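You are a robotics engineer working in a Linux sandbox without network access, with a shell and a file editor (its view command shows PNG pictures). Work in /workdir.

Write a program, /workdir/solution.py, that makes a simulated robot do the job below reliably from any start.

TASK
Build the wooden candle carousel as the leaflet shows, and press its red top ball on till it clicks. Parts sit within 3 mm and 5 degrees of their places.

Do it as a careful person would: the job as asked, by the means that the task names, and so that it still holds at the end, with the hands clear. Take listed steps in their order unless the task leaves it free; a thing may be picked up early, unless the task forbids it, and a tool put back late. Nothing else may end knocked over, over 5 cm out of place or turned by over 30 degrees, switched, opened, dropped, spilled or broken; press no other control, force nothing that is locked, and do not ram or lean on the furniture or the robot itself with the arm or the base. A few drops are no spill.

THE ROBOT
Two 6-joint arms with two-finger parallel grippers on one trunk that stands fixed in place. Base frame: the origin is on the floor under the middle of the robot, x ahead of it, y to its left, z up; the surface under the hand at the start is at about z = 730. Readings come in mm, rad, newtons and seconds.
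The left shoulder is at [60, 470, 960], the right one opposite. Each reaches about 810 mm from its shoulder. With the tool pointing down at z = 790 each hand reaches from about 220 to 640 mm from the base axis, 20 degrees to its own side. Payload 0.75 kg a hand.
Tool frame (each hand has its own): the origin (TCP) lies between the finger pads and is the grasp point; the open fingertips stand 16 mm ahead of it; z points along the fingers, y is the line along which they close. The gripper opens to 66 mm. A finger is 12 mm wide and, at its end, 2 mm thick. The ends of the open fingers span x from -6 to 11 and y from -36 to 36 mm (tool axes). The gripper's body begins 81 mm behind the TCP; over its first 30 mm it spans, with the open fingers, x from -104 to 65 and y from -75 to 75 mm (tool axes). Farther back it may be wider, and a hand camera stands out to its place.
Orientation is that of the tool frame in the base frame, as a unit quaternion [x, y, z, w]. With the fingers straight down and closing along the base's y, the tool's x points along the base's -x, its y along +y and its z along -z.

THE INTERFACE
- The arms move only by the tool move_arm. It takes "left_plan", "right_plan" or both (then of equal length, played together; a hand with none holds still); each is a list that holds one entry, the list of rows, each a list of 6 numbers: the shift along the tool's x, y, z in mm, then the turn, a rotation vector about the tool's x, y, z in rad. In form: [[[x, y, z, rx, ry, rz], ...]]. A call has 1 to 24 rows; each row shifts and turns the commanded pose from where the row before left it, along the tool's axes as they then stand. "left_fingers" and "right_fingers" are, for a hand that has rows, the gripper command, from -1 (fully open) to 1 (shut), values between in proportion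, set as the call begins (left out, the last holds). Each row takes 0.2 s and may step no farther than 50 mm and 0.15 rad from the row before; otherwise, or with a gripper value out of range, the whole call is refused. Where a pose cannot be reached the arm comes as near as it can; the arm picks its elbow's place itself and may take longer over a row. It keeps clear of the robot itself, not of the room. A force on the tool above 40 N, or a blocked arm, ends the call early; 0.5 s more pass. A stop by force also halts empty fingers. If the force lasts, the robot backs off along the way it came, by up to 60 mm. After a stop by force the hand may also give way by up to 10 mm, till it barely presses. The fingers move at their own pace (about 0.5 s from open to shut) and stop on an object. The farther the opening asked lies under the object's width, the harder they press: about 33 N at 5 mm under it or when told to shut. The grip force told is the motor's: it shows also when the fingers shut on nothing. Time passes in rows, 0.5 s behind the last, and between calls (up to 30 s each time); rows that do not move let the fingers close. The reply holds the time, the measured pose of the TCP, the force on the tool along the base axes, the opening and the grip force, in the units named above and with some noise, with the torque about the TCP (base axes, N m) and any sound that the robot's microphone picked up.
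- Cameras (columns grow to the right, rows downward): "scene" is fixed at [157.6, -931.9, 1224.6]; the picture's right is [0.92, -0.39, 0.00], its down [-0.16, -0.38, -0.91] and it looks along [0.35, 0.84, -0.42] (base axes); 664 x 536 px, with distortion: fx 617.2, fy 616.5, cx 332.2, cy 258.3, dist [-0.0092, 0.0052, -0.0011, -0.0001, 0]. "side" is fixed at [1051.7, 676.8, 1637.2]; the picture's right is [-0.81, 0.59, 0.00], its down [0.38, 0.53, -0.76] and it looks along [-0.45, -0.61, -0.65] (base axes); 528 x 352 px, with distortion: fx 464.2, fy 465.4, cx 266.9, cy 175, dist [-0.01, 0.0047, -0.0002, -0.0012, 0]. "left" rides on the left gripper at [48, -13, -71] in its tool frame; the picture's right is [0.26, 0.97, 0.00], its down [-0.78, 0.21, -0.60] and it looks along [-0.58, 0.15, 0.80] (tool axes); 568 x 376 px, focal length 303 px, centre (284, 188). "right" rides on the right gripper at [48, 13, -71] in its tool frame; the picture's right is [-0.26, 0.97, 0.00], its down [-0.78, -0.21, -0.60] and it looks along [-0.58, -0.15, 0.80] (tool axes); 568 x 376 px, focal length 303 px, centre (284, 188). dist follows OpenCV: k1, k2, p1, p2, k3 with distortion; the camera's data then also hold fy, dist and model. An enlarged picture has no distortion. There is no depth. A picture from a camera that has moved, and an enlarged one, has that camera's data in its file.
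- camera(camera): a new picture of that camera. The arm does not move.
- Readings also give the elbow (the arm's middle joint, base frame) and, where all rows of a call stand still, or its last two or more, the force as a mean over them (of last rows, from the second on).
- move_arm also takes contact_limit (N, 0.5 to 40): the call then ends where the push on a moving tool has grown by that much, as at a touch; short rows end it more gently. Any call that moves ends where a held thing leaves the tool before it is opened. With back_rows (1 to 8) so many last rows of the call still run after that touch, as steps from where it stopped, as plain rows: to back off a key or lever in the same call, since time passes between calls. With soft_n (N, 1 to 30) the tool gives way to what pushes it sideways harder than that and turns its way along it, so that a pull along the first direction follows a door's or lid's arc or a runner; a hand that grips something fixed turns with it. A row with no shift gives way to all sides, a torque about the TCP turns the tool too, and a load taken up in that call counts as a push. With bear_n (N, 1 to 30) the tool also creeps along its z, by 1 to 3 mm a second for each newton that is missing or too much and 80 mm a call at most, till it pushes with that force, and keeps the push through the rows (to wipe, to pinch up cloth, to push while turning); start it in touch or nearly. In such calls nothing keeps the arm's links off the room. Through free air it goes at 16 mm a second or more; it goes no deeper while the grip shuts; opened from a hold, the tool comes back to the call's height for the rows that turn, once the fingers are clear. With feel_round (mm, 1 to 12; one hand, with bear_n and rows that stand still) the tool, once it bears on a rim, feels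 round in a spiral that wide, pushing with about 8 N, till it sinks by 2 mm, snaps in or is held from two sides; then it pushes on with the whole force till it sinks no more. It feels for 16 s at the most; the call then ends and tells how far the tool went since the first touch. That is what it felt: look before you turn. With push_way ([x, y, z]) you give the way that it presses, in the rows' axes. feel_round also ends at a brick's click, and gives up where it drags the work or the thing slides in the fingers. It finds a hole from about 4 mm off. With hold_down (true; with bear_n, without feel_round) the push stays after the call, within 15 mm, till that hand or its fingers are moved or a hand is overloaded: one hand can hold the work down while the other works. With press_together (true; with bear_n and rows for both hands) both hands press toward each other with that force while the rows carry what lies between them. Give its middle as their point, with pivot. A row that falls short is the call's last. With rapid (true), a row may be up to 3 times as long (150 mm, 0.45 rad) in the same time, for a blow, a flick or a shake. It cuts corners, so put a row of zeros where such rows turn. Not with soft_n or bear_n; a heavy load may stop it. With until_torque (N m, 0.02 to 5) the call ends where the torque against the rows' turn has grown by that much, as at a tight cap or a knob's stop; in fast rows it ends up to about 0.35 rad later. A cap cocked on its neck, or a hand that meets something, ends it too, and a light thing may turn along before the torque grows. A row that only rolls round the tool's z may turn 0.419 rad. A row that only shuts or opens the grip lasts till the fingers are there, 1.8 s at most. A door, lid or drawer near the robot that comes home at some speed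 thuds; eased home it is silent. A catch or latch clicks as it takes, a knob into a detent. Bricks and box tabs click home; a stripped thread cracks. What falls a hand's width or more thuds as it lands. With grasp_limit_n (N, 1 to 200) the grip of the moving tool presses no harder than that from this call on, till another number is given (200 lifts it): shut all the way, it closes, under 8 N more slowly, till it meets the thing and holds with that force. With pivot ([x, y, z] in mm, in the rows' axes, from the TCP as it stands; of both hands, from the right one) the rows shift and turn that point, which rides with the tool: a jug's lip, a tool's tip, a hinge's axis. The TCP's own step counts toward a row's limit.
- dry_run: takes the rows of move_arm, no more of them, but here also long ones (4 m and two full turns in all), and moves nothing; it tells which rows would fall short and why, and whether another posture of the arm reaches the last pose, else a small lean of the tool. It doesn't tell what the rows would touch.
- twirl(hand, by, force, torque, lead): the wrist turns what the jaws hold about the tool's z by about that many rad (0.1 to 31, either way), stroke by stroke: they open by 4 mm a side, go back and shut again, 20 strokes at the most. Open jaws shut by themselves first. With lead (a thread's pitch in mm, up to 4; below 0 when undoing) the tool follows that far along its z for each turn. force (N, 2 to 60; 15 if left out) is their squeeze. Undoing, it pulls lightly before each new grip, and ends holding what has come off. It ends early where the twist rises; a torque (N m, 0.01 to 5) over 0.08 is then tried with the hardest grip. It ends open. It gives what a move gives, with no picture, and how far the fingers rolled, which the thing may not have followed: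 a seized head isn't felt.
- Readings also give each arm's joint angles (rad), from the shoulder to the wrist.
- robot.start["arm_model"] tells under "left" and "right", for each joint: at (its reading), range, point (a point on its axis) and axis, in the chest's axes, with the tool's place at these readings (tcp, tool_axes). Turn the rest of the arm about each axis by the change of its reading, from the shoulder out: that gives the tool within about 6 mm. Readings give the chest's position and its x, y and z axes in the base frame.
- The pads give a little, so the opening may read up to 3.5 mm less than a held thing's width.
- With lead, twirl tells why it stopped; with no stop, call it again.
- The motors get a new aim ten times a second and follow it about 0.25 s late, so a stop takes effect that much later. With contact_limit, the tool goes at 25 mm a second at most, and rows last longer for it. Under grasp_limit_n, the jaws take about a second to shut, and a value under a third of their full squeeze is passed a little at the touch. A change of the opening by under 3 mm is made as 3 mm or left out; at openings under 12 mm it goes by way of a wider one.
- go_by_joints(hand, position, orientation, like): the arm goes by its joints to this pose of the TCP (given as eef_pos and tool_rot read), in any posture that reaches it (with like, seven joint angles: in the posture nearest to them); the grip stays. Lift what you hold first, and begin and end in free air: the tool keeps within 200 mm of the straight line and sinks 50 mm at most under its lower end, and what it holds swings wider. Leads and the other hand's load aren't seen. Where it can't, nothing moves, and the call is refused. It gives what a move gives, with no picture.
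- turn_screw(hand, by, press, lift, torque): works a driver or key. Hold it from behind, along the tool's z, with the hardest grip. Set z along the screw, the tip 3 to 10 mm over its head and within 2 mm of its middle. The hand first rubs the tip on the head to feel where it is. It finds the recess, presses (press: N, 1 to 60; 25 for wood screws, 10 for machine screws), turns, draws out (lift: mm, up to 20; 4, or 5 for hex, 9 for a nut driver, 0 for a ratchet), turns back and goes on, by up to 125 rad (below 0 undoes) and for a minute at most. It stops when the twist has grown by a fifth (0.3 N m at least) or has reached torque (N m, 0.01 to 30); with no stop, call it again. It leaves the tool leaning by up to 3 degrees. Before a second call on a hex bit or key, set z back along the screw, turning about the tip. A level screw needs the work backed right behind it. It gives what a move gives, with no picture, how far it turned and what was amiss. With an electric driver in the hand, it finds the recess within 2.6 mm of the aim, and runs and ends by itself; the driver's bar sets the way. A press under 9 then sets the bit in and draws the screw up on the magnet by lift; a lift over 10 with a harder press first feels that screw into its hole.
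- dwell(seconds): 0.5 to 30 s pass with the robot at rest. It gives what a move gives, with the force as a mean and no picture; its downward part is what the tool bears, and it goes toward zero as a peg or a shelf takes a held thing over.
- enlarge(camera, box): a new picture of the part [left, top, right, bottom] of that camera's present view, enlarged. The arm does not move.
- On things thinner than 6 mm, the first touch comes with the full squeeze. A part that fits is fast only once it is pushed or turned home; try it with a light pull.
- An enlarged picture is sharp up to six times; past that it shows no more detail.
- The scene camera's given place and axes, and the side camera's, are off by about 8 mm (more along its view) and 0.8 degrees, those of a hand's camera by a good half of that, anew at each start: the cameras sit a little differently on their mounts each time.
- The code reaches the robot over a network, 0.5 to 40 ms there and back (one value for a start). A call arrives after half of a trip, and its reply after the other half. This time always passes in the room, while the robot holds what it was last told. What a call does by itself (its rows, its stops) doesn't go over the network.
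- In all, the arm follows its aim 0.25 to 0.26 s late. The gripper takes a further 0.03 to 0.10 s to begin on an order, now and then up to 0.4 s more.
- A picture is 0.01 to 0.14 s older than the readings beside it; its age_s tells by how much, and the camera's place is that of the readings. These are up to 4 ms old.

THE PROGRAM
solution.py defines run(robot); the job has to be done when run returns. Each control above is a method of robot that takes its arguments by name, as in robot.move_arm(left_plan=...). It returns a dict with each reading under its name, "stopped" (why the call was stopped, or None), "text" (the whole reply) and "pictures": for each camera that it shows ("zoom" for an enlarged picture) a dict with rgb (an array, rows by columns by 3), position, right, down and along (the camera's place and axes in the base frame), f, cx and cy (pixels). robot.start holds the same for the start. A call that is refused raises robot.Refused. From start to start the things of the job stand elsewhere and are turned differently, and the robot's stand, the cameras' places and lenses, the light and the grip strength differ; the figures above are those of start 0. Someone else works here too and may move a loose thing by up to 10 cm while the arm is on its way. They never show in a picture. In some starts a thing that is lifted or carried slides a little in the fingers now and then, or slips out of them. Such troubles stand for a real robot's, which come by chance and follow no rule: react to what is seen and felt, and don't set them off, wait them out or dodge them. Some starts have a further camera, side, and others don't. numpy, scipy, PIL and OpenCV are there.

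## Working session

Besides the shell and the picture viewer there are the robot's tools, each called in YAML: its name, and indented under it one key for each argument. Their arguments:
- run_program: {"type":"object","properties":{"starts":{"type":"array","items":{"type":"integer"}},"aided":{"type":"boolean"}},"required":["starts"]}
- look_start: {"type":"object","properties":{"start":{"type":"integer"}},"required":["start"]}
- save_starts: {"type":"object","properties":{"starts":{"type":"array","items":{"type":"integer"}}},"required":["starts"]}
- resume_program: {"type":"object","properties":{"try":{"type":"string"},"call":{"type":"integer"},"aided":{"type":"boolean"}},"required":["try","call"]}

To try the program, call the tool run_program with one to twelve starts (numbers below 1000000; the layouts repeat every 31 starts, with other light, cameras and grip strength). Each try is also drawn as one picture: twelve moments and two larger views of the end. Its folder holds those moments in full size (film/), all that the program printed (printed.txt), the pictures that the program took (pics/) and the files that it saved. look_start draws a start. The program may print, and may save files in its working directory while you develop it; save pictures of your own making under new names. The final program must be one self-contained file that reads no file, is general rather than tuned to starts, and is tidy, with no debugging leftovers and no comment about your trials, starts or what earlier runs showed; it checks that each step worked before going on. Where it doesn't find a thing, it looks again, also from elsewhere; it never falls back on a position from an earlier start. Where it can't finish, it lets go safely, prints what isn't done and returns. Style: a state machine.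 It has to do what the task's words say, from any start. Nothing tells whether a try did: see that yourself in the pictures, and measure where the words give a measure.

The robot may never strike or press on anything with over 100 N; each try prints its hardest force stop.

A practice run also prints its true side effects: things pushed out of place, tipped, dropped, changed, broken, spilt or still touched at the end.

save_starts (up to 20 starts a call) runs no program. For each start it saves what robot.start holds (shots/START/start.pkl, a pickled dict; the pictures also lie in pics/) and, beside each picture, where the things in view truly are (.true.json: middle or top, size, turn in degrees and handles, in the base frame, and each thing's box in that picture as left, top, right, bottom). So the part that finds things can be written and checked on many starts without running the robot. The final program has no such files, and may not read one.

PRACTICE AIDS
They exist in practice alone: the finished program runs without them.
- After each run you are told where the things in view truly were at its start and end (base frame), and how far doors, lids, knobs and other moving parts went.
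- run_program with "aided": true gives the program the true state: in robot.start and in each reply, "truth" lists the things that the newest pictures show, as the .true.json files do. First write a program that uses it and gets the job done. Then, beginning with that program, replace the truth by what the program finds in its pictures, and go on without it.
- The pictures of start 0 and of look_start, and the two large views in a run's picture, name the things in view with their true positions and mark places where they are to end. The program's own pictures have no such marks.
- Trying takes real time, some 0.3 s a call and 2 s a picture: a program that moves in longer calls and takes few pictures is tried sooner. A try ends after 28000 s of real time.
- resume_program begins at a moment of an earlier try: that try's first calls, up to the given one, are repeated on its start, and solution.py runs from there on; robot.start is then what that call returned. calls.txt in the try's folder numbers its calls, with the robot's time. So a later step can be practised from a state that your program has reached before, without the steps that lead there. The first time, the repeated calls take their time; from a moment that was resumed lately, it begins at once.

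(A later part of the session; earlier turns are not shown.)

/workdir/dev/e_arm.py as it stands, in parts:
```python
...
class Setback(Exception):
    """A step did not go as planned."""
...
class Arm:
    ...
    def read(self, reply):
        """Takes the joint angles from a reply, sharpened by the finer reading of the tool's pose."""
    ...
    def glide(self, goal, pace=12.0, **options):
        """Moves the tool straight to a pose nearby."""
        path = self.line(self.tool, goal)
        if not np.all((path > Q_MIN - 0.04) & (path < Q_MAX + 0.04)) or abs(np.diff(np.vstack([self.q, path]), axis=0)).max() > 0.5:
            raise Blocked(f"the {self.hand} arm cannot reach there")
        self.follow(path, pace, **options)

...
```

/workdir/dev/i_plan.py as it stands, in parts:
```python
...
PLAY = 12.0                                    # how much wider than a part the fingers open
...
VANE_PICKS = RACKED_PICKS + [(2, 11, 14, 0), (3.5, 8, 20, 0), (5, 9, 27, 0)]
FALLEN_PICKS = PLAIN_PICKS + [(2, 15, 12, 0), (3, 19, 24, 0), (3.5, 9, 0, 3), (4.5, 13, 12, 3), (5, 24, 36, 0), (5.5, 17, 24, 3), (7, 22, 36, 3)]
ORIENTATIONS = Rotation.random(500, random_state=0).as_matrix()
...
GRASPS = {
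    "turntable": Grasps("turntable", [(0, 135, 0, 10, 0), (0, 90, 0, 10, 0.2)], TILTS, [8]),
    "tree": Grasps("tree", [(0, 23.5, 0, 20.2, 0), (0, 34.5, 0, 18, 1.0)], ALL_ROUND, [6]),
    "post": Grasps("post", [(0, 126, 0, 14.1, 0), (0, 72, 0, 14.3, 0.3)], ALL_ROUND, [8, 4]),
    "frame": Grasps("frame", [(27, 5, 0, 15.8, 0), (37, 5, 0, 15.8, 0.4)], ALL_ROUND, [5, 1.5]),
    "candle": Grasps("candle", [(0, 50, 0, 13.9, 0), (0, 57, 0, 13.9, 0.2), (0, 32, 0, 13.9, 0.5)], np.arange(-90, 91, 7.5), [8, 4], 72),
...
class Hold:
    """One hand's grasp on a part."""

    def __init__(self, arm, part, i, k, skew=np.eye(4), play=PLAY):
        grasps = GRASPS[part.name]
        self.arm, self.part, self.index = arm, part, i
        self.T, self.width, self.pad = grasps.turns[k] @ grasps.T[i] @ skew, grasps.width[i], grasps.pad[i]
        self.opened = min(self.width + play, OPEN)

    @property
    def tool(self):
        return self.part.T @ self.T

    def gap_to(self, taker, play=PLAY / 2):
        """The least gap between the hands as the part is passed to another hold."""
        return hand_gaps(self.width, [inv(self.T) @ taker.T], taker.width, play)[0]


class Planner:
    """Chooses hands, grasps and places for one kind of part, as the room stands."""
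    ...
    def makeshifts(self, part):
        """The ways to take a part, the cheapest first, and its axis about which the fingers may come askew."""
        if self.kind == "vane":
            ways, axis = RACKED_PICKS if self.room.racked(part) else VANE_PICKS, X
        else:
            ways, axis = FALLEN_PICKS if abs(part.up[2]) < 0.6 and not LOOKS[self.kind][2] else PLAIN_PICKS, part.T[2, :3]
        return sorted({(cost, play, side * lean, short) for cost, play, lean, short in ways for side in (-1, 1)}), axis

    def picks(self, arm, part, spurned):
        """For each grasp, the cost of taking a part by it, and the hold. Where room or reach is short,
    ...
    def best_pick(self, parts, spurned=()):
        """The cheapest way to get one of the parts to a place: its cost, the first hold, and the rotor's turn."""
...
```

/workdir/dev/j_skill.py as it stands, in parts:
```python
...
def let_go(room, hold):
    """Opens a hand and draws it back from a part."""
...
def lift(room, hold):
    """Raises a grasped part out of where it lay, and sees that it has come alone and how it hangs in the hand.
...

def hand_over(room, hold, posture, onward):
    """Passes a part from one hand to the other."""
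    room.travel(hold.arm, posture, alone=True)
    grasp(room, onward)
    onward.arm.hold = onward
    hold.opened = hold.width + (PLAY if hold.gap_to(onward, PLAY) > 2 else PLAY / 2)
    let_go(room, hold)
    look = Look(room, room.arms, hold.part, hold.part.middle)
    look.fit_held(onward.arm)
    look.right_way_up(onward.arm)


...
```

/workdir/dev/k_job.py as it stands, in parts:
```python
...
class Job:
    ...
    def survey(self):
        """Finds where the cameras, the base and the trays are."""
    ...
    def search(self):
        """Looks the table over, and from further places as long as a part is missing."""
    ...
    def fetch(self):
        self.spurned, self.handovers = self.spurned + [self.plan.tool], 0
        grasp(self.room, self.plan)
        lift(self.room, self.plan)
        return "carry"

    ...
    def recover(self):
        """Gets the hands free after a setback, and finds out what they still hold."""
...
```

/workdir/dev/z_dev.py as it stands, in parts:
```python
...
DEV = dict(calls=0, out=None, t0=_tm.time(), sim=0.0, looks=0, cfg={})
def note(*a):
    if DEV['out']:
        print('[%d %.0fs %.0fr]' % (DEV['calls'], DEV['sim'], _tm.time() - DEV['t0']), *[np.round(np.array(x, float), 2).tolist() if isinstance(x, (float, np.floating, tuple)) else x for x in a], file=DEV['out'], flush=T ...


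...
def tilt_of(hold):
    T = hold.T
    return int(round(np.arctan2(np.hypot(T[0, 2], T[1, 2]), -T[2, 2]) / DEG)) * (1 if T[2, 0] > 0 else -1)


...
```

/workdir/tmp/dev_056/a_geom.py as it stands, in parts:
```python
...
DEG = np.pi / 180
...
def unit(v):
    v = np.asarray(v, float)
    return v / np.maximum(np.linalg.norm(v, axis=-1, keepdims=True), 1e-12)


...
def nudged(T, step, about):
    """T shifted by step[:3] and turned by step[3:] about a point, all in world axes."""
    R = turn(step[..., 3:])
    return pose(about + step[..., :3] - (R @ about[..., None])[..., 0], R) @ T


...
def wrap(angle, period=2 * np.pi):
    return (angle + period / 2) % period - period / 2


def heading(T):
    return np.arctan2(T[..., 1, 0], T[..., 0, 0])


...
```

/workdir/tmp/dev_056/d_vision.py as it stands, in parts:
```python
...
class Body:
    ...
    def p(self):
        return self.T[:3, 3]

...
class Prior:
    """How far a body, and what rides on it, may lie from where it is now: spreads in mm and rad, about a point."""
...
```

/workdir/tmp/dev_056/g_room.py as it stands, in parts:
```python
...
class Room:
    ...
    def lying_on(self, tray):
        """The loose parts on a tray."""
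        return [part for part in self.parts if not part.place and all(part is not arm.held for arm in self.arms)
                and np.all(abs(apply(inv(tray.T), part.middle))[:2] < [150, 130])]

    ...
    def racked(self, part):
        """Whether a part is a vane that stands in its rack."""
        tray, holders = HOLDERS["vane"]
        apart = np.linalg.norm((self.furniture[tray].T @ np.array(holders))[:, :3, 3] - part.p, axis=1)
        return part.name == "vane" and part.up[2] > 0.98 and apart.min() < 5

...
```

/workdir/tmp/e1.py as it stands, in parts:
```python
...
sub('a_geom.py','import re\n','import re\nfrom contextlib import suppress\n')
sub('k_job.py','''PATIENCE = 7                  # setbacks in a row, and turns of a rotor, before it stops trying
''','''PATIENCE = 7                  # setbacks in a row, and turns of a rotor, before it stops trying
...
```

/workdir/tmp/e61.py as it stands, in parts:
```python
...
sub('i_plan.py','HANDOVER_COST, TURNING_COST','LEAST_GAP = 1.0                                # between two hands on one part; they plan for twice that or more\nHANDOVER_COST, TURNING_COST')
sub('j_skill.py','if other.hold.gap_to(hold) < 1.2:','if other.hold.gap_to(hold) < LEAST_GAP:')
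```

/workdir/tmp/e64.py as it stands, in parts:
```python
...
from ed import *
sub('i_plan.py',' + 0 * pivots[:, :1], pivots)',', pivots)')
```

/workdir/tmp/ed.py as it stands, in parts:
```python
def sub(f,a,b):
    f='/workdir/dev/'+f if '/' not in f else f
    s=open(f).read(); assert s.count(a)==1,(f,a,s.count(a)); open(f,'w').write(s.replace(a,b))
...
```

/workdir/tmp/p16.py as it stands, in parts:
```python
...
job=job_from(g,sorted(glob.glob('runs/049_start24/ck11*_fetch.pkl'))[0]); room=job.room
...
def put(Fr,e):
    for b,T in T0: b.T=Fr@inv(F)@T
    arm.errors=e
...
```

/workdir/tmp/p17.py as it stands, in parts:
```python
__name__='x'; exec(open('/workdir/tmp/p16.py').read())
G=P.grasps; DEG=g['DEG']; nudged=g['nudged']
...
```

```bash
cd /workdir && cp -r dev tmp/dev_059 && cat > tmp/e65.py <<'E'
import sys; sys.path.insert(0,'/workdir/tmp')
from ed import *
sub('i_plan.py','''FALLEN_PICKS = PLAIN''','''FAR_PICKS = [(30, PLAY, 4.5, 0), (35, PLAY, 7, 0)]       # too askew to draw a vane from its rack, but good to draw the rack nearer
FALLEN_PICKS = PLAIN''')
sub('i_plan.py','RACKED_PICKS if self.room.racked(part)','RACKED_PICKS + FAR_PICKS if self.room.racked(part)')
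sub('i_plan.py','''    def gap_to(self''','''    @property
    def roll(self):
        """How far the fingers lean about the part's x."""
        return wrap(np.arctan2(self.T[2, 1], self.T[1, 1]), np.pi)

    def gap_to(self''')
sub('j_skill.py','''def hand_over(room,''','''def draw_rack_near(room, hold):
    """Slides the rack a finger's width nearer by a grasped vane, and lets its tray swing round as it would by itself."""
    arm, vane, tray = hold.arm, hold.part, room.furniture["rack tray"]
    toward = unit((arm.shoulder - vane.p) * [1, 1, 0])
    step = np.r_[16 * toward, 0.07 * np.sign(np.cross(vane.p - tray.p, toward)[2]) * Z]
    arm.glide(nudged(arm.tool, step - np.r_[0, 0, 0, hold.roll * vane.T[:3, 0]], vane.p), 2.0, free=False)
    Prior(tray, 0, 0, riders=room.lying_on(tray)).put(nudged(tray.T, step, vane.p))
    let_go(room, hold)


def hand_over(room,''')
sub('k_job.py','''        lift(self.room, self.plan)
''','''        if self.room.racked(self.plan.part) and 3 * DEG < abs(self.plan.roll) < 10 * DEG:
            draw_rack_near(self.room, self.plan)
            raise Setback("the vane stood too far off")
        lift(self.room, self.plan)
''')
E
./py tmp/e65.py; grep -n "def wrap" -A3 dev/a_geom.py
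cat > tmp/x60.py <<'E'
job.survey(); job.search()
def far(): return max((p for p in room.parts if p.name=='vane'),key=lambda p:p.p[0])
def plan(ways=None):
    P=Planner.__new__(Planner); P.room,P.kind,P.grasps=room,'vane',GRASPS['vane']
    if ways: P.makeshifts=lambda part:(sorted({(c,p,s*l,h) for c,p,l,h in ways for s in (-1,1)}),X)
    r=sorted(P.picks(room.arms[0],far(),[]),key=first)
    t=room.furniture['rack tray']
    note('EV picks',len(r),[(round(float(c),1),tilt_of(h),round(float(h.roll/DEG),1)) for c,h in r[:3]],far().p.round(1).tolist(),'racked',room.racked(far()),'tray',t.p.round(1).tolist(),heading(t.T)/DEG)
    return r[0][1] if r else None
plan(); job.plan=plan(FAR_PICKS[DEV['cfg']['far']:])
try: job.fetch()
except Setback as e: note('SETBACK',e); job.setback=e; job.setbacks=1
note('EV next',job.recover()); job.search()
job.plan=plan(); note('EV next',job.fetch())
E
cat > tmp/p18.py <<'E'
__name__='x'; exec(open('/workdir/tmp/p16.py').read())
for d,Fr,e in cal[2:5]+cal[10:11]+cal[17:18]:
    put(Fr,e); r=sorted(P.picks(arm,far,[]),key=lambda x:x[0]); print(d,len(r),[('%.1f'%c,round(h.roll*57.3,1)) for c,h in r[:2]],flush=True)
c,h,a=Planner(room,'vane',True).best_pick([far]); print(c,h.roll*57.3,a)
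E
timeout 40 ./py tmp/p18.py; ./build.sh '{"script":"tmp/x60.py","far":0,"by":{"124":{"far":1}}}' && ./py -c "import solution"
```

```text
90:def wrap(angle, period=2 * np.pi):
91-    return (angle + period / 2) % period - period / 2
92-
93-
runs/037_start32 32 [('37.4', np.float64(4.5)), ('37.8', np.float64(4.5))]
runs/037_start40 0 []
runs/037_start44 30 [('37.7', np.float64(4.5)), ('38.0', np.float64(4.5))]
runs/044_start13 4 [('43.6', np.float64(7.0)), ('43.9', np.float64(7.0))]
runs/049_start23 0 []
Traceback (most recent call last):
  File "/workdir/tmp/p18.py", line 4, in <module>
    c,h,a=Planner(room,'vane',True).best_pick([far]); print(c,h.roll*57.3,a)
                                                              ^^^^^^
AttributeError: 'NoneType' object has no attribute 'roll'
```

run_program:
  starts: [55,124]
  aided: true

```text
start 55: the program ran to its end; ended at 235 s after 170 calls; force stops 0; side effects: cc vane is still touched; picture: runs/060_start55/film.png
truly, at the start (base frame, mm): carousel base middle [535.0, -150.0, 744.0], turned -90.0 degrees; carousel turntable middle [605.0, -477.0, 829.0], turned -90.0 degrees; little fir tree middle [356.0, 87.0, 759.0], turned -22.0 degrees; turned post middle [470.0, -322.0, 811.0], turned -90.0 degrees; small red candle middle [405.0, -322.0, 773.0], turned -90.0 degrees; little fir tree middle [560.0, 2.0, 767.0], turned -90.0 degrees; turned post middle [470.0, -402.0, 811.0], turned -90.0 degrees; small red candle middle [405.0, -402.0, 773.0], turned -90.0 degrees; little fir tree middle [662.0, 252.0, 759.0], turned -94.0 degrees; turned post middle [470.0, -482.0, 811.0], turned -90.0 degrees; small red candle middle [405.0, -482.0, 773.0], turned -90.0 degrees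; three-armed top frame middle [592.0, -350.0, 751.0], turned -90.0 degrees; vane hub middle [372.0, 11.0, 747.0], turned -12.0 degrees; wooden vane middle [400.0, 160.0, 756.0], turned -90.0 degrees; wooden vane middle [446.0, 160.0, 756.0], turned -90.0 degrees; wooden vane middle [492.0, 160.0, 756.0], turned -90.0 degrees
truly, at the end (base frame, mm): carousel base middle [535.0, -150.0, 744.0], turned -90.0 degrees; carousel turntable middle [605.0, -477.0, 829.0], turned -90.0 degrees; little fir tree middle [351.0, 86.0, 759.0], turned -20.0 degrees; turned post middle [470.0, -322.0, 811.0], turned -90.0 degrees; small red candle middle [405.0, -322.0, 773.0], turned -90.0 degrees; little fir tree middle [557.0, 6.0, 767.0], turned -88.0 degrees; turned post middle [470.0, -402.0, 811.0], turned -90.0 degrees; small red candle middle [405.0, -402.0, 773.0], turned -90.0 degrees; little fir tree middle [662.0, 252.0, 759.0], turned -94.0 degrees; turned post middle [470.0, -482.0, 811.0], turned -90.0 degrees; small red candle middle [405.0, -482.0, 773.0], turned -90.0 degrees; three-armed top frame middle [592.0, -350.0, 751.0], turned -90.0 degrees; vane hub middle [369.0, 8.0, 747.0], turned -10.0 degrees; wooden vane middle [392.0, 159.0, 756.0], turned -88.0 degrees; wooden vane middle [438.0, 160.0, 756.0], turned -88.0 degrees; wooden vane middle [484.0, 162.0, 756.0], turned -88.0 degrees

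start 124: the program ran to its end; ended at 225 s after 172 calls; force stops 0; side effects: cc vane is still touched; picture: runs/060_start124/film.png
truly, at the start (base frame, mm): carousel base middle [535.0, -150.0, 744.0], turned -90.0 degrees; carousel turntable middle [607.0, -468.0, 829.0], turned -90.0 degrees; little fir tree middle [560.0, 57.0, 767.0], turned -90.0 degrees; turned post middle [471.0, -314.0, 811.0], turned -90.0 degrees; small red candle middle [406.0, -314.0, 773.0], turned -90.0 degrees; little fir tree middle [560.0, 2.0, 767.0], turned -90.0 degrees; turned post middle [472.0, -394.0, 811.0], turned -90.0 degrees; small red candle middle [407.0, -394.0, 773.0], turned -90.0 degrees; little fir tree middle [663.0, 241.0, 759.0], turned -114.0 degrees; turned post middle [472.0, -474.0, 811.0], turned -90.0 degrees; small red candle middle [407.0, -474.0, 773.0], turned -90.0 degrees; three-armed top frame middle [593.0, -341.0, 751.0], turned -90.0 degrees; vane hub middle [388.0, 18.0, 747.0], turned 85.0 degrees; wooden vane middle [354.0, 141.0, 738.0], turned -96.0 degrees; wooden vane middle [446.0, 161.0, 756.0], turned -90.0 degrees; wooden vane middle [492.0, 161.0, 756.0], turned -90.0 degrees
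truly, at the end (base frame, mm): carousel base middle [535.0, -150.0, 744.0], turned -90.0 degrees; carousel turntable middle [607.0, -468.0, 829.0], turned -90.0 degrees; little fir tree middle [555.0, 62.0, 767.0], turned -88.0 degrees; turned post middle [471.0, -314.0, 811.0], turned -90.0 degrees; small red candle middle [406.0, -314.0, 773.0], turned -90.0 degrees; little fir tree middle [557.0, 7.0, 767.0], turned -88.0 degrees; turned post middle [472.0, -394.0, 811.0], turned -90.0 degrees; small red candle middle [407.0, -394.0, 773.0], turned -90.0 degrees; little fir tree middle [663.0, 244.0, 759.0], turned -117.0 degrees; turned post middle [472.0, -474.0, 811.0], turned -90.0 degrees; small red candle middle [407.0, -474.0, 773.0], turned -90.0 degrees; three-armed top frame middle [593.0, -341.0, 751.0], turned -90.0 degrees; vane hub middle [384.0, 16.0, 747.0], turned 87.0 degrees; wooden vane middle [346.0, 138.0, 738.0], turned -95.0 degrees; wooden vane middle [437.0, 161.0, 756.0], turned -88.0 degrees; wooden vane middle [483.0, 162.0, 756.0], turned -88.0 degrees
```

```bash
cd /workdir; ls; cat build.sh; grep "EV\|SETBACK\|width\|Traceback" runs/060_start*/log.txt | head -60
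```

```text
__pycache__
build.sh
cfg.json
dev
devtools.py
geomfit.py
lg
mock0.py
mont.py
pics
plot.py
py
runs
shots
sm
solution.py
start0
tmp
#!/bin/sh
# ./build.sh '{"until":3}'  -> dev build with that cfg;  ./build.sh final -> clean build
cd /workdir/dev
if [ "$1" = final ]; then cat [a-k]_*.py | grep -v '#dev$' > ../solution.py
else cat [a-k]_*.py z_dev.py > ../solution.py; echo "${1:-{\}}" > ../cfg.json; fi
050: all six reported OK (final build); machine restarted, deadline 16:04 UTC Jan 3
051 (final build): 33,41,43,46,49 OK; 93 (layout 0) FAILED at trees (all three lying, base moved 8 mm). Tally: 12 tries, 11 OK
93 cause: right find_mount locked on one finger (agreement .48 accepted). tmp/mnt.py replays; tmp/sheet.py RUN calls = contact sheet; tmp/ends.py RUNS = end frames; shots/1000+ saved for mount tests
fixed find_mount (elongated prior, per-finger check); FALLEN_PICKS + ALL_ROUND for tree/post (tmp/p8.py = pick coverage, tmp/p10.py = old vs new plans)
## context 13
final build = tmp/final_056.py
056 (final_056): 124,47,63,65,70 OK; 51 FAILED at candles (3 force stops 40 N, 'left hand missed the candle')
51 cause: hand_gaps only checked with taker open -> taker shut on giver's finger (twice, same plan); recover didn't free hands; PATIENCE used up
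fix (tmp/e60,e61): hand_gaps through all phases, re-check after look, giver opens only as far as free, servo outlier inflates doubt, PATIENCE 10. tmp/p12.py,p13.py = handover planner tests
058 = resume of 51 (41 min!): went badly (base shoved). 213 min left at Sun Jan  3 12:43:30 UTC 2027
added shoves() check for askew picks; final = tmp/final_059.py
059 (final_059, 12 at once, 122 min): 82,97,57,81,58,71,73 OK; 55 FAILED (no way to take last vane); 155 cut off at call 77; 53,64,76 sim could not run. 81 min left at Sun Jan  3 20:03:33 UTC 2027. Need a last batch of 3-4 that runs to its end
runs/060_start124/log.txt:[77 84s 101r] EV picks 17 [(7.8, -38, 1.3), (8.1, -30, 1.3), (9.6, -30, 0.0)] [637.2, 206.5, 754.7] racked True tray [522.6, 101.3, 730.0] 0.19
runs/060_start124/log.txt:[77 84s 101r] EV picks 32 [(37.0, -38, 7.0), (37.2, -38, 7.0), (37.3, 31, 7.0)] [637.2, 206.5, 754.7] racked True tray [522.6, 101.3, 730.0] 0.19
runs/060_start124/log.txt:[88 114s 122r] width 11.2 of 12.2
runs/060_start124/log.txt:[91 119s 131r] SETBACK the vane stood too far off
runs/060_start124/log.txt:[93 121s 132r] EV next search
runs/060_start124/log.txt:[151 194s 201r] EV picks 57 [(1.7, -38, 0.0), (1.9, 38, 0.0), (2.0, -45, 0.0)] [624.0, 213.2, 754.9] racked True tray [514.1, 102.6, 730.0] 2.59
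runs/060_start124/log.txt:[164 212s 217r] width 10.8 of 12.2
runs/060_start124/log.txt:[172 225s 237r] EV next carry
runs/060_start55/log.txt:[76 86s 95r] EV picks 28 [(37.2, -38, 4.5), (37.5, -30, 4.5), (37.6, 30, 4.5)] [635.1, 214.8, 754.8] racked True tray [519.7, 110.0, 730.0] -0.15
runs/060_start55/log.txt:[76 86s 95r] EV picks 28 [(37.2, -38, 4.5), (37.5, -30, 4.5), (37.6, 30, 4.5)] [635.1, 214.8, 754.8] racked True tray [519.7, 110.0, 730.0] -0.15
runs/060_start55/log.txt:[86 108s 111r] width 10.9 of 12.2
runs/060_start55/log.txt:[89 114s 120r] SETBACK the vane stood too far off
runs/060_start55/log.txt:[91 116s 122r] EV next search
runs/060_start55/log.txt:[152 208s 206r] EV picks 38 [(3.8, 38, 0.0), (4.0, 45, 0.0), (4.2, -38, 0.0)] [624.3, 221.2, 754.8] racked True tray [513.0, 112.3, 730.0] 1.82
runs/060_start55/log.txt:[162 224s 219r] width 10.9 of 12.2
runs/060_start55/log.txt:[170 235s 236r] EV next carry
```

```bash
cd /workdir; ./build.sh final; ./py -c "import solution; print('import ok')"; grep -n "open(\|note(\|DEV\|cfg\|#dev\|truth" solution.py; cp solution.py tmp/final_061.py; wc solution.py; diff tmp/final_059.py solution.py
```

```text
import ok
  2611  17182 135722 solution.py
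1688a1689
> FAR_PICKS = [(30, PLAY, 4.5, 0), (35, PLAY, 7, 0)]       # too askew to draw a vane from its rack, but good to draw the rack nearer
1880a1882,1886
>     @property
>     def roll(self):
>         """How far the fingers lean about the part's x."""
>         return wrap(np.arctan2(self.T[2, 1], self.T[1, 1]), np.pi)
> 
1928c1934
<             ways, axis = RACKED_PICKS if self.room.racked(part) else VANE_PICKS, X
---
>             ways, axis = RACKED_PICKS + FAR_PICKS if self.room.racked(part) else VANE_PICKS, X
2209a2216,2225
> def draw_rack_near(room, hold):
>     """Slides the rack a finger's width nearer by a grasped vane, and lets its tray swing round as it would by itself."""
>     arm, vane, tray = hold.arm, hold.part, room.furniture["rack tray"]
>     toward = unit((arm.shoulder - vane.p) * [1, 1, 0])
>     step = np.r_[16 * toward, 0.07 * np.sign(np.cross(vane.p - tray.p, toward)[2]) * Z]
>     arm.glide(nudged(arm.tool, step - np.r_[0, 0, 0, hold.roll * vane.T[:3, 0]], vane.p), 2.0, free=False)
>     Prior(tray, 0, 0, riders=room.lying_on(tray)).put(nudged(tray.T, step, vane.p))
>     let_go(room, hold)
> 
> 
2501a2518,2520
>         if self.room.racked(self.plan.part) and 3 * DEG < abs(self.plan.roll) < 10 * DEG:
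>             draw_rack_near(self.room, self.plan)
>             raise Setback("the vane stood too far off")
```

```bash
cd /workdir; cat tmp/ends.py; ls runs | tail -25; ./py tmp/ends.py 059_start82 059_start97 059_start57 059_start81 059_start58 059_start71 059_start73 056_start70 059_start55
```

```text
import sys, glob
from PIL import Image, ImageDraw
runs=sys.argv[1:]
tiles=[]
for r in runs:
    full=sorted(glob.glob(f'runs/{r}/film/11_*.png'))
    if full:
        im=Image.open(full[0]).convert('RGB'); w,h=im.size
        im=im.crop((int(w*.15),int(h*.1),int(w*.85),int(h*.8)))
    else:
        im=Image.open(f'runs/{r}/film.png').convert('RGB').crop((1020,410,1220,570))
    im=im.resize((600,480),Image.LANCZOS); ImageDraw.Draw(im).text((4,4),r,fill=(255,255,0)); tiles.append(im)
n=(len(tiles)+2)//3
M=Image.new('RGB',(1800,480*n))
for k,t in enumerate(tiles): M.paste(t,(600*(k%3),480*(k//3)))
M.save('tmp/m.png')
055_start1018
055_start1023
055_start93
056_start124
056_start47
056_start51
056_start63
056_start65
056_start70
057_start51
058_start51
059_start155
059_start53
059_start55
059_start57
059_start58
059_start64
059_start71
059_start73
059_start76
059_start81
059_start82
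059_start97
060_start124
060_start55
```

View /workdir/tmp/m.png

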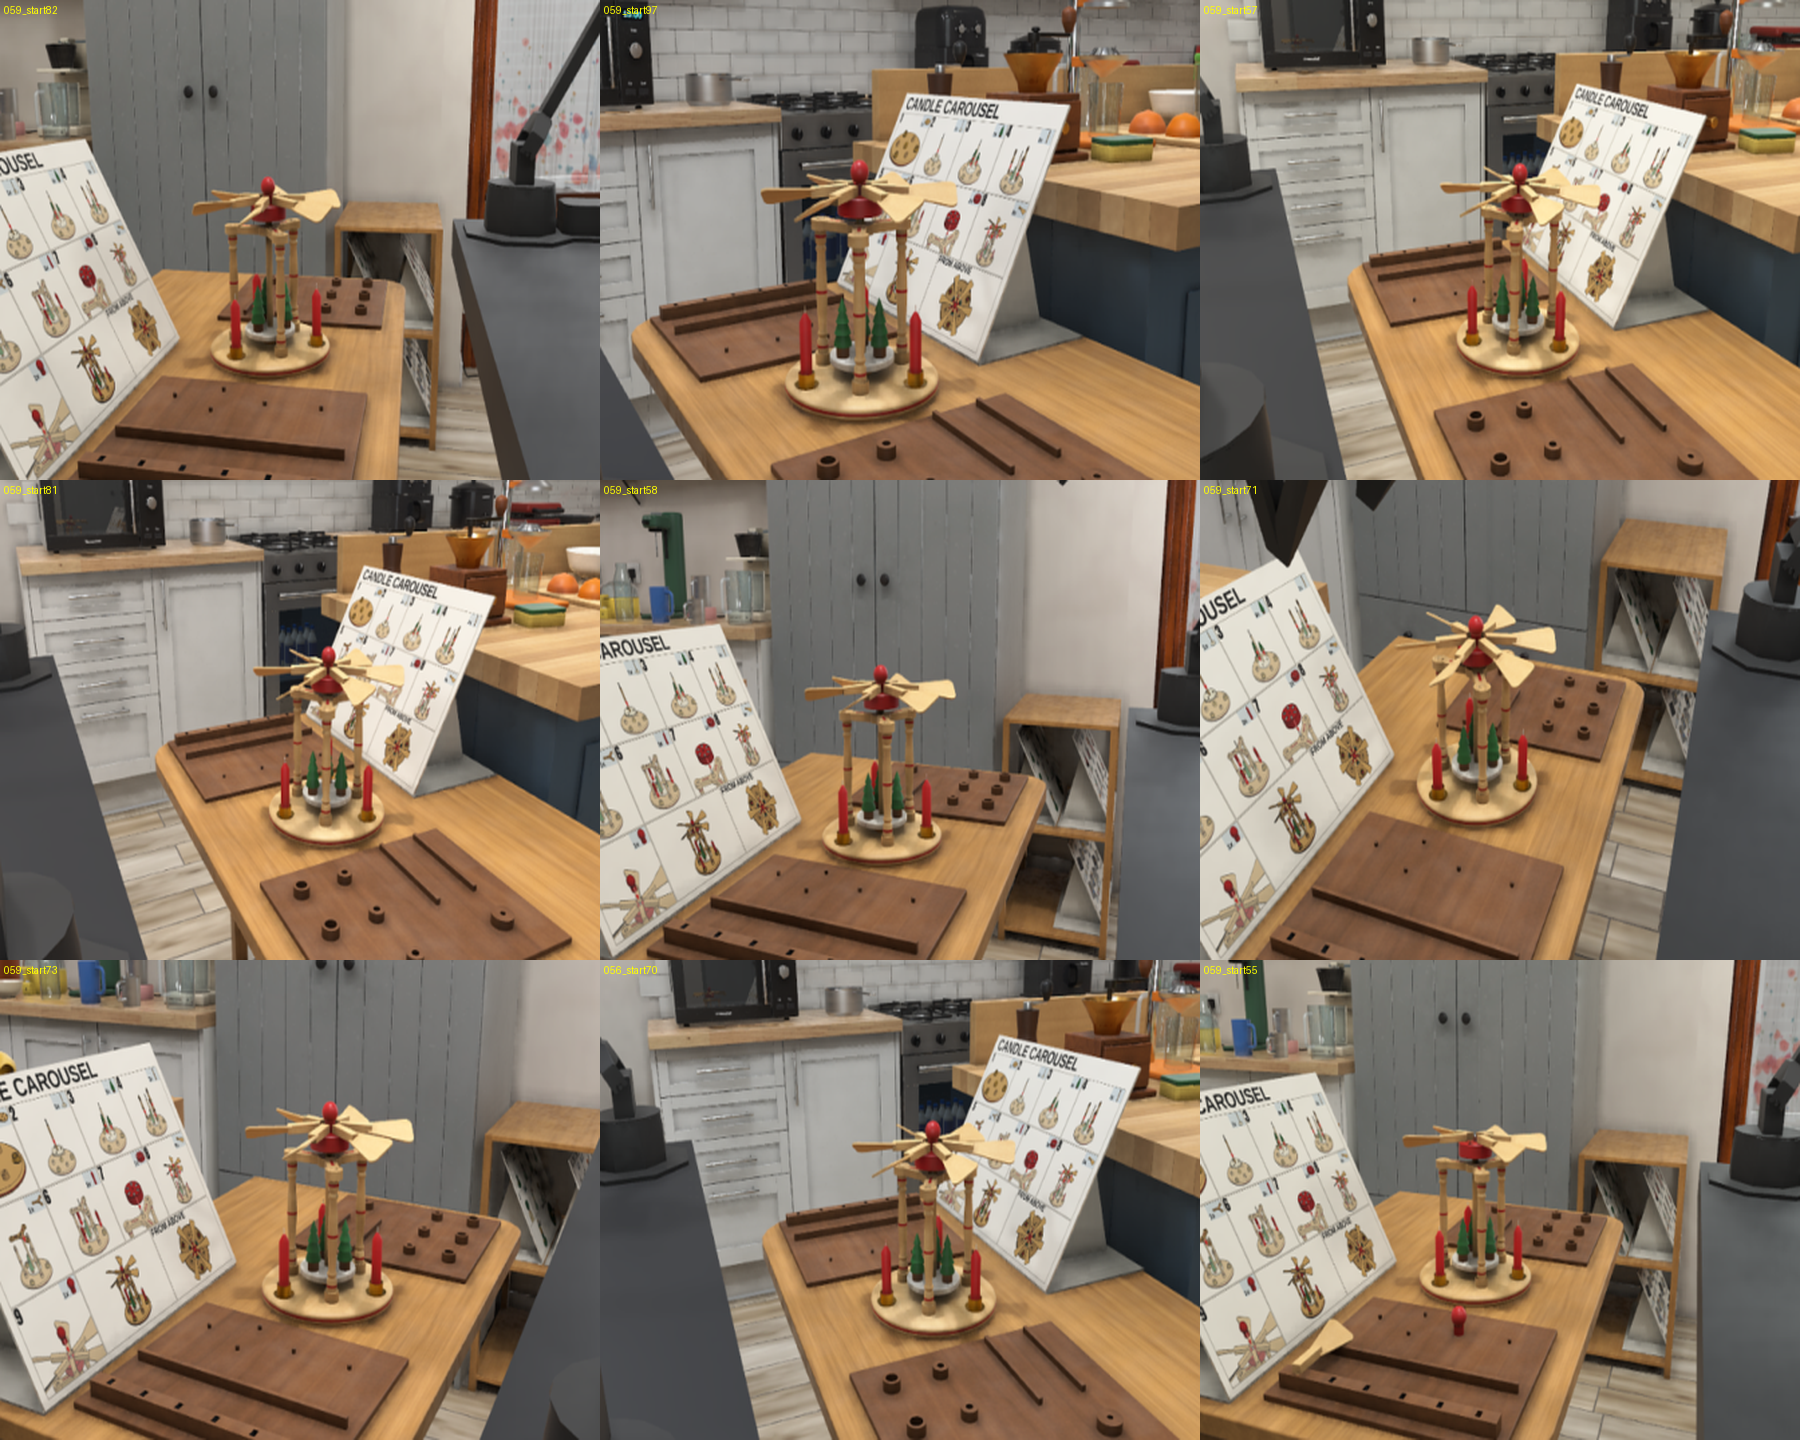

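```bash
cd /workdir; sed -n 2380,2611p solution.py
```

```text
            self.look()
            gates = [gate for gate in self.place.gates if gate < self.height + 2.5]
            if self.home:
                return
            if self.astray:
                raise Setback(f"the {self.part.name} has shifted in the hand")
            if gates or self.aside > 2.5:
                self.thread(max(gates, default=self.place.gates[-1]))
            else:
                self.sink()
        raise Setback(f"the {self.part.name} does not go in")

    def leave(self):
        """Lets go, and checks that the part sits and that the rest has stayed."""
        room, part = self.room, self.part
        let_go(room, self.hold)
        part.place = self.place
        look = Look(room, self.eyes, part, part.p)
        there = look.fit(Prior(part, 1.5, 0.04), Prior(part, 4, 0.15))
        if not there or not room.sits(part, self.place):
            raise Setback(f"the {part.name} does not sit in its place")
        for other in look.belied(room.riders(room.base)):
            raise Setback(f"a {other.name} is no longer where it was")


# ---------------------------------------------------------------- the job

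# Rounds of places to look at, beside the base and for the left hand; the right hand takes their mirror images.
OUTLOOKS = [[(-20, 180, 0), (90, 300, 0), (-110, 300, 0), (60, 60, 0)],
            [(-170, 120, 0), (-60, 430, 0), (150, 150, 0), (-40, 30, 0)],
            [(-170, 380, 0), (120, 430, 0), (200, 20, 0), (0, 250, 0)]]
ASKEW = {"post": 2.2 * DEG, "ball": 2.2 * DEG, None: 3 * DEG}      # before these steps, and at the end, the rotors are set straight
PATIENCE = 10                 # setbacks in a row, and turns of a rotor, before it stops trying
HANDOVERS = 3                 # of one part, before it is laid down instead


class Job:
    """The state machine: each state does its step, checks it, and names the next state."""

    def __init__(self, robot):
        self.room, self.state = Room(robot), "survey"
        self.plan = None                               # what the next state is to carry out
        self.setback = None                            # the latest thing that went wrong
        self.setbacks = self.turns = self.best = 0     # counted since the work last got further than ever
        self.handovers = 0                             # since the latest part was taken up
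        self.spurned = []                              # poses of the tool from which a grasp has failed
        self.surveyed = self.inspected = False

    def run(self):
        while self.state:
            try:
                self.state = getattr(self, self.state)()
            except Exception as setback:
                self.setback, self.setbacks = setback, self.setbacks + 1
                self.state = "give_up" if self.setbacks > PATIENCE else "recover" if self.surveyed else "survey"

    def look_from_above(self, outlooks):
        room, views = self.room, []
        for arm, side in zip(room.arms, (1, -1)):
            for x, y, z in outlooks:
                views += room.overlook(arm, apply(room.base.T, [x, side * y, z]))
            room.travel(arm, REST, OPEN)
        return views

    # ---- states

    def survey(self):
        """Finds where the cameras, the base and the trays are."""
        room = self.room
        for arm in room.arms:
            found = room.find_mount(arm)
            arm.follow(np.linspace(arm.q, REST, 10))
            if not found:
                raise Setback(f"the {arm.hand} camera does not show the fingers")
        cameras = [Body(name, None, picture_pose(picture)) for name, picture in room.lenses.items() if name not in HANDS]
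        leading = cameras.pop(self.setbacks % len(cameras))
        if room.find_base(leading) < GONE:
            raise Setback("the base is not to be found")
        room.fixed = [leading] + [camera for camera in cameras if room.place_camera(camera) > GONE]
        room.place_furniture(room.fixed_survey())
        self.surveyed = True
        return "search"

    def search(self):
        """Looks the table over, and from further places as long as a part is missing."""
        room, latest = self.room, []
        for arm in room.arms:
            room.travel(arm, REST, OPEN)
        room.follow_base()
        for tray in TRAYS:
            room.follow(room.furniture[tray], room.lying_on(room.furniture[tray]), FOUND)
        fixed = room.fixed_survey()
        Search(room, fixed).check_holders()
        for outlooks, enough in zip(OUTLOOKS, np.linspace(SURE, FOUND + 0.05, len(OUTLOOKS))):
            earlier, latest = latest, self.look_from_above(outlooks)
            search = Search(room, fixed + earlier + latest)
            search.review()
            missing = search.run(enough)
            if not missing:
                break
        return "choose"

    def choose(self):
        """Picks the next step of the leaflet, and the way to do it."""
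        room, places = self.room, self.room.open_places()
        kind = places[0].kind if places else None
        if len(PLACES) - len(places) > self.best:
            self.best, self.setbacks, self.turns, self.spurned = len(PLACES) - len(places), 0, 0, []
        if kind is None and not room.clicked:
            return "press"
        for rotor in room.built("hub") + room.built("turntable"):
            if abs(room.askew(rotor)) > ASKEW.get(kind, np.inf) and self.plan_turn(rotor, -room.askew(rotor)):
                return "turn"
        if kind is None:
            return "finish" if self.inspected else "inspect"
        self.inspected = False
        loose = [part for part in room.parts if part.name == kind and not part.place]
        if not loose:
            raise Setback(f"a {kind} is not to be found")
        _, self.plan, angle = Planner(room, kind, self.turns < PATIENCE).best_pick(loose, self.spurned)
        if self.plan is None:
            raise Setback(f"no way to take the {kind}")
        return "turn" if angle and self.plan_turn(room.built(places[0].host)[0], angle) else "fetch"

    def plan_turn(self, rotor, angle):
        angle, hold = best_stroke(self.room, rotor, angle) if self.turns < PATIENCE else (0, None)
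        if hold is not None:
            self.plan, self.turns = (rotor, angle, hold), self.turns + 1
        return hold is not None

    def turn(self):
        turn_rotor(self.room, *self.plan)
        self.inspected = False
        return "choose"

    def fetch(self):
        self.spurned, self.handovers = self.spurned + [self.plan.tool], 0
        grasp(self.room, self.plan)
        if self.room.racked(self.plan.part) and 3 * DEG < abs(self.plan.roll) < 10 * DEG:
            draw_rack_near(self.room, self.plan)
            raise Setback("the vane stood too far off")
        lift(self.room, self.plan)
        return "carry"

    def carry(self):
        """Decides where the held part goes next, now that it is seen how it lies in the hand."""
        room = self.room
        arm = next(arm for arm in room.arms if arm.held)
        planner = Planner(room, arm.held.name)
        cost, place, turned = planner.best_seat(arm)
        _, hold, posture, onward = planner.best_handover([(0, arm.hold)], min(cost, DETOUR_COST))
        if hold is not None and self.handovers < HANDOVERS:
            self.plan, self.handovers = (hold, posture, onward), self.handovers + 1
            return "hand_over"
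        if cost > DETOUR_COST:
            return "put_aside"
        self.plan = Fitting(room, arm, place, turned)
        return "fit"

    def hand_over(self):
        hand_over(self.room, *self.plan)
        return "carry"

    def fit(self):
        self.plan.run()
        self.plan.leave()
        return "choose"

    def press(self):
        press_ball(self.room, self.room.built("ball")[0])
        self.inspected = False
        return "choose"

    def put_aside(self):
        """Lays down what is held, to take it anew."""
        for arm in self.room.arms:
            if arm.hold:
                kind = arm.held.name
                lay_down(self.room, arm.hold)
                raise Setback(f"the {kind} had to be laid down")

    def recover(self):
        """Gets the hands free after a setback, and finds out what they still hold."""
        room = self.room
        room.keep_still()
        for arm in room.arms:
            if arm.hold and arm.width < arm.hold.width - 6:
                room.parts.remove(arm.held)
                arm.hold = None
        if isinstance(self.setback, Stopped):
            self.setback.arm.retreat()
        for arm in sorted(room.arms, key=lambda arm: arm.hold is not None):
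            room.come_clear(arm)
        for arm in room.arms:
            if arm.hold:
                room.follow_base()
                if self.setbacks % 3 == 0:
                    return "put_aside"
                Look(room, [arm], arm.held, arm.held.middle).fit_held(arm)
                return "carry"
        return "choose" if isinstance(self.setback, Blocked) and self.setbacks % 3 else "search"

    def inspect(self):
        """Looks the finished carousel over."""
        room = self.room
        views = self.look_from_above([(0, 30, 150), (0, 30, 60)])
        Search(room, views + [room.shoot(camera, apply(room.base.T, 100 * Z), 130) for camera in room.fixed]).review()
        self.inspected = True
        if room.open_places():
            raise Setback(f"a {room.open_places()[0].kind} does not sit in its place")
        return "choose"

    def finish(self):
        for arm in self.room.arms:
            self.room.travel(arm, REST, OPEN)
        print("The carousel is built, and its top ball has clicked on.")

    def give_up(self):
        """Lets go of what is held, clears the hands and tells what is left to do."""
        room = self.room
        for arm in room.arms if self.surveyed else ():
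            for step in (lambda: arm.hold and lay_down(room, arm.hold), lambda: room.come_clear(arm), lambda: room.travel(arm, REST)):
                try:
                    step()
                except Exception as setback:
                    print("Could not clear the", arm.hand, "hand:", setback)
        undone = [f"a {place.kind}" for place in room.open_places()] + ["the ball's click"] * (not room.clicked)
        print(f"Stopped, as {self.setback}. Not done:", ", ".join(undone or ["the last check"]))


def run(robot):
    Job(robot).run()
```

save_starts:
  starts: [0]

```text
shots/0: start.pkl, pics/000_scene.true.json, pics/000_right.true.json, pics/000_left.true.json, pics/000_side.true.json
```

```bash
cd /workdir; cat cfg.json; echo; sed -n 1,200p dev/z_dev.py | grep -n "def run\|cfg\|CFG" | head -40; ls -la --time-style=full-iso runs/060_start55 runs/059_start73 | head -30; nproc; uptime
```

```text
{"script":"tmp/x60.py","far":0,"by":{"124":{"far":1}}}

6:DEV = dict(calls=0, out=None, t0=_tm.time(), sim=0.0, looks=0, cfg={})
29:    if DEV['cfg'].get('raw') and reply['stopped']: note('stopped', reply['stopped'])
32:    if DEV['cfg'].get('forces'): note('force', reply[arm.hand + '_wrist_force'], reply[arm.hand + '_width'])
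118:    cfg = DEV['cfg']
121:    if built >= cfg.get('until', 99) or DEV['states'] > cfg.get('states', 9999) or _os.path.exists('/workdir/STOP'):
146:def run(robot):
148:    cfg = DEV['cfg'] = _js.load(open('/workdir/cfg.json'))
149:    cfg.update(cfg.get('by', {}).get(_os.getcwd().split('start')[-1], {}))
150:    if cfg.get('drop'): _dropping(cfg['drop'])
151:    if cfg.get('askew'): FALLEN_PICKS[:] = [(c + 12 * (l < cfg['askew']), p, l, s) for c, p, l, s in FALLEN_PICKS]
152:    if not cfg.get('resume') and 'left' not in robot.start['pictures']:
158:    if cfg.get('resume'):
159:        job = load_job('/workdir/' + cfg['resume'], robot)
160:        DEV['calls'] = int(_re.search(r'ck(\d+)', cfg['resume']).group(1))
163:        if cfg.get('state'): job.state = cfg['state']
168:        if cfg.get('script'): exec(open('/workdir/' + cfg['script']).read(), dict(globals(), job=job, room=job.room, robot=robot))
runs/059_start73:
total 1744
drwxr-xr-x   4 agent agent    4096 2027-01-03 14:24:57.610493468 +0000 .
drwxr-xr-x 137 agent agent    4096 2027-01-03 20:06:21.087357426 +0000 ..
-rw-r--r--   1 agent agent   36647 1970-01-01 00:00:00.000000000 +0000 calls.txt
drwxr-xr-x   2 agent agent    4096 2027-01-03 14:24:57.142493448 +0000 film
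-rw-r--r--   1 agent agent 1532778 1970-01-01 00:00:00.000000000 +0000 film.png
drwxr-xr-x   2 agent agent   57344 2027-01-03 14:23:50.914490655 +0000 pics
-rw-r--r--   1 agent agent      56 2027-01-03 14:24:00.634491064 +0000 printed.txt
-rw-r--r--   1 agent agent  134638 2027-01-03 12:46:37.562066580 +0000 solution.py

runs/060_start55:
total 4948
drwxr-xr-x   4 agent agent    4096 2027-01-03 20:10:35.587368161 +0000 .
drwxr-xr-x 137 agent agent    4096 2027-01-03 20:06:21.087357426 +0000 ..
-rw-r--r--   1 agent agent    3184 1970-01-01 00:00:00.000000000 +0000 calls.txt
drwxr-xr-x   2 agent agent    4096 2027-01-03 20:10:35.463368156 +0000 film
-rw-r--r--   1 agent agent 1444153 1970-01-01 00:00:00.000000000 +0000 film.png
-rw-r--r--   1 agent agent 2908538 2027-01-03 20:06:23.062488337 +0000 lenses.pkl
-rw-r--r--   1 agent agent    4551 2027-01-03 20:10:18.675367448 +0000 log.txt
-rw-r--r--   1 agent agent  168938 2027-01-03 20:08:09.527362000 +0000 look0083.jpg
-rw-r--r--   1 agent agent  155942 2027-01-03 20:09:57.936085697 +0000 look0159.jpg
-rw-r--r--   1 agent agent  151821 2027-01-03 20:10:16.128015339 +0000 look0169.jpg
-rw-r--r--   1 agent agent   21644 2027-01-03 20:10:18.671367447 +0000 moves.txt
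drwxr-xr-x   2 agent agent    4096 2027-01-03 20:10:14.136810484 +0000 pics
-rw-r--r--   1 agent agent       0 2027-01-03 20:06:21.379357439 +0000 printed.txt
-rw-r--r--   1 agent agent   12388 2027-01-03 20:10:16.163367342 +0000 sight.txt
-rw-r--r--   1 agent agent  146033 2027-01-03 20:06:21.069416542 +0000 solution.py
2
 20:11:47 up 12:19,  0 users,  load average: 0.17, 0.28, 0.15
```

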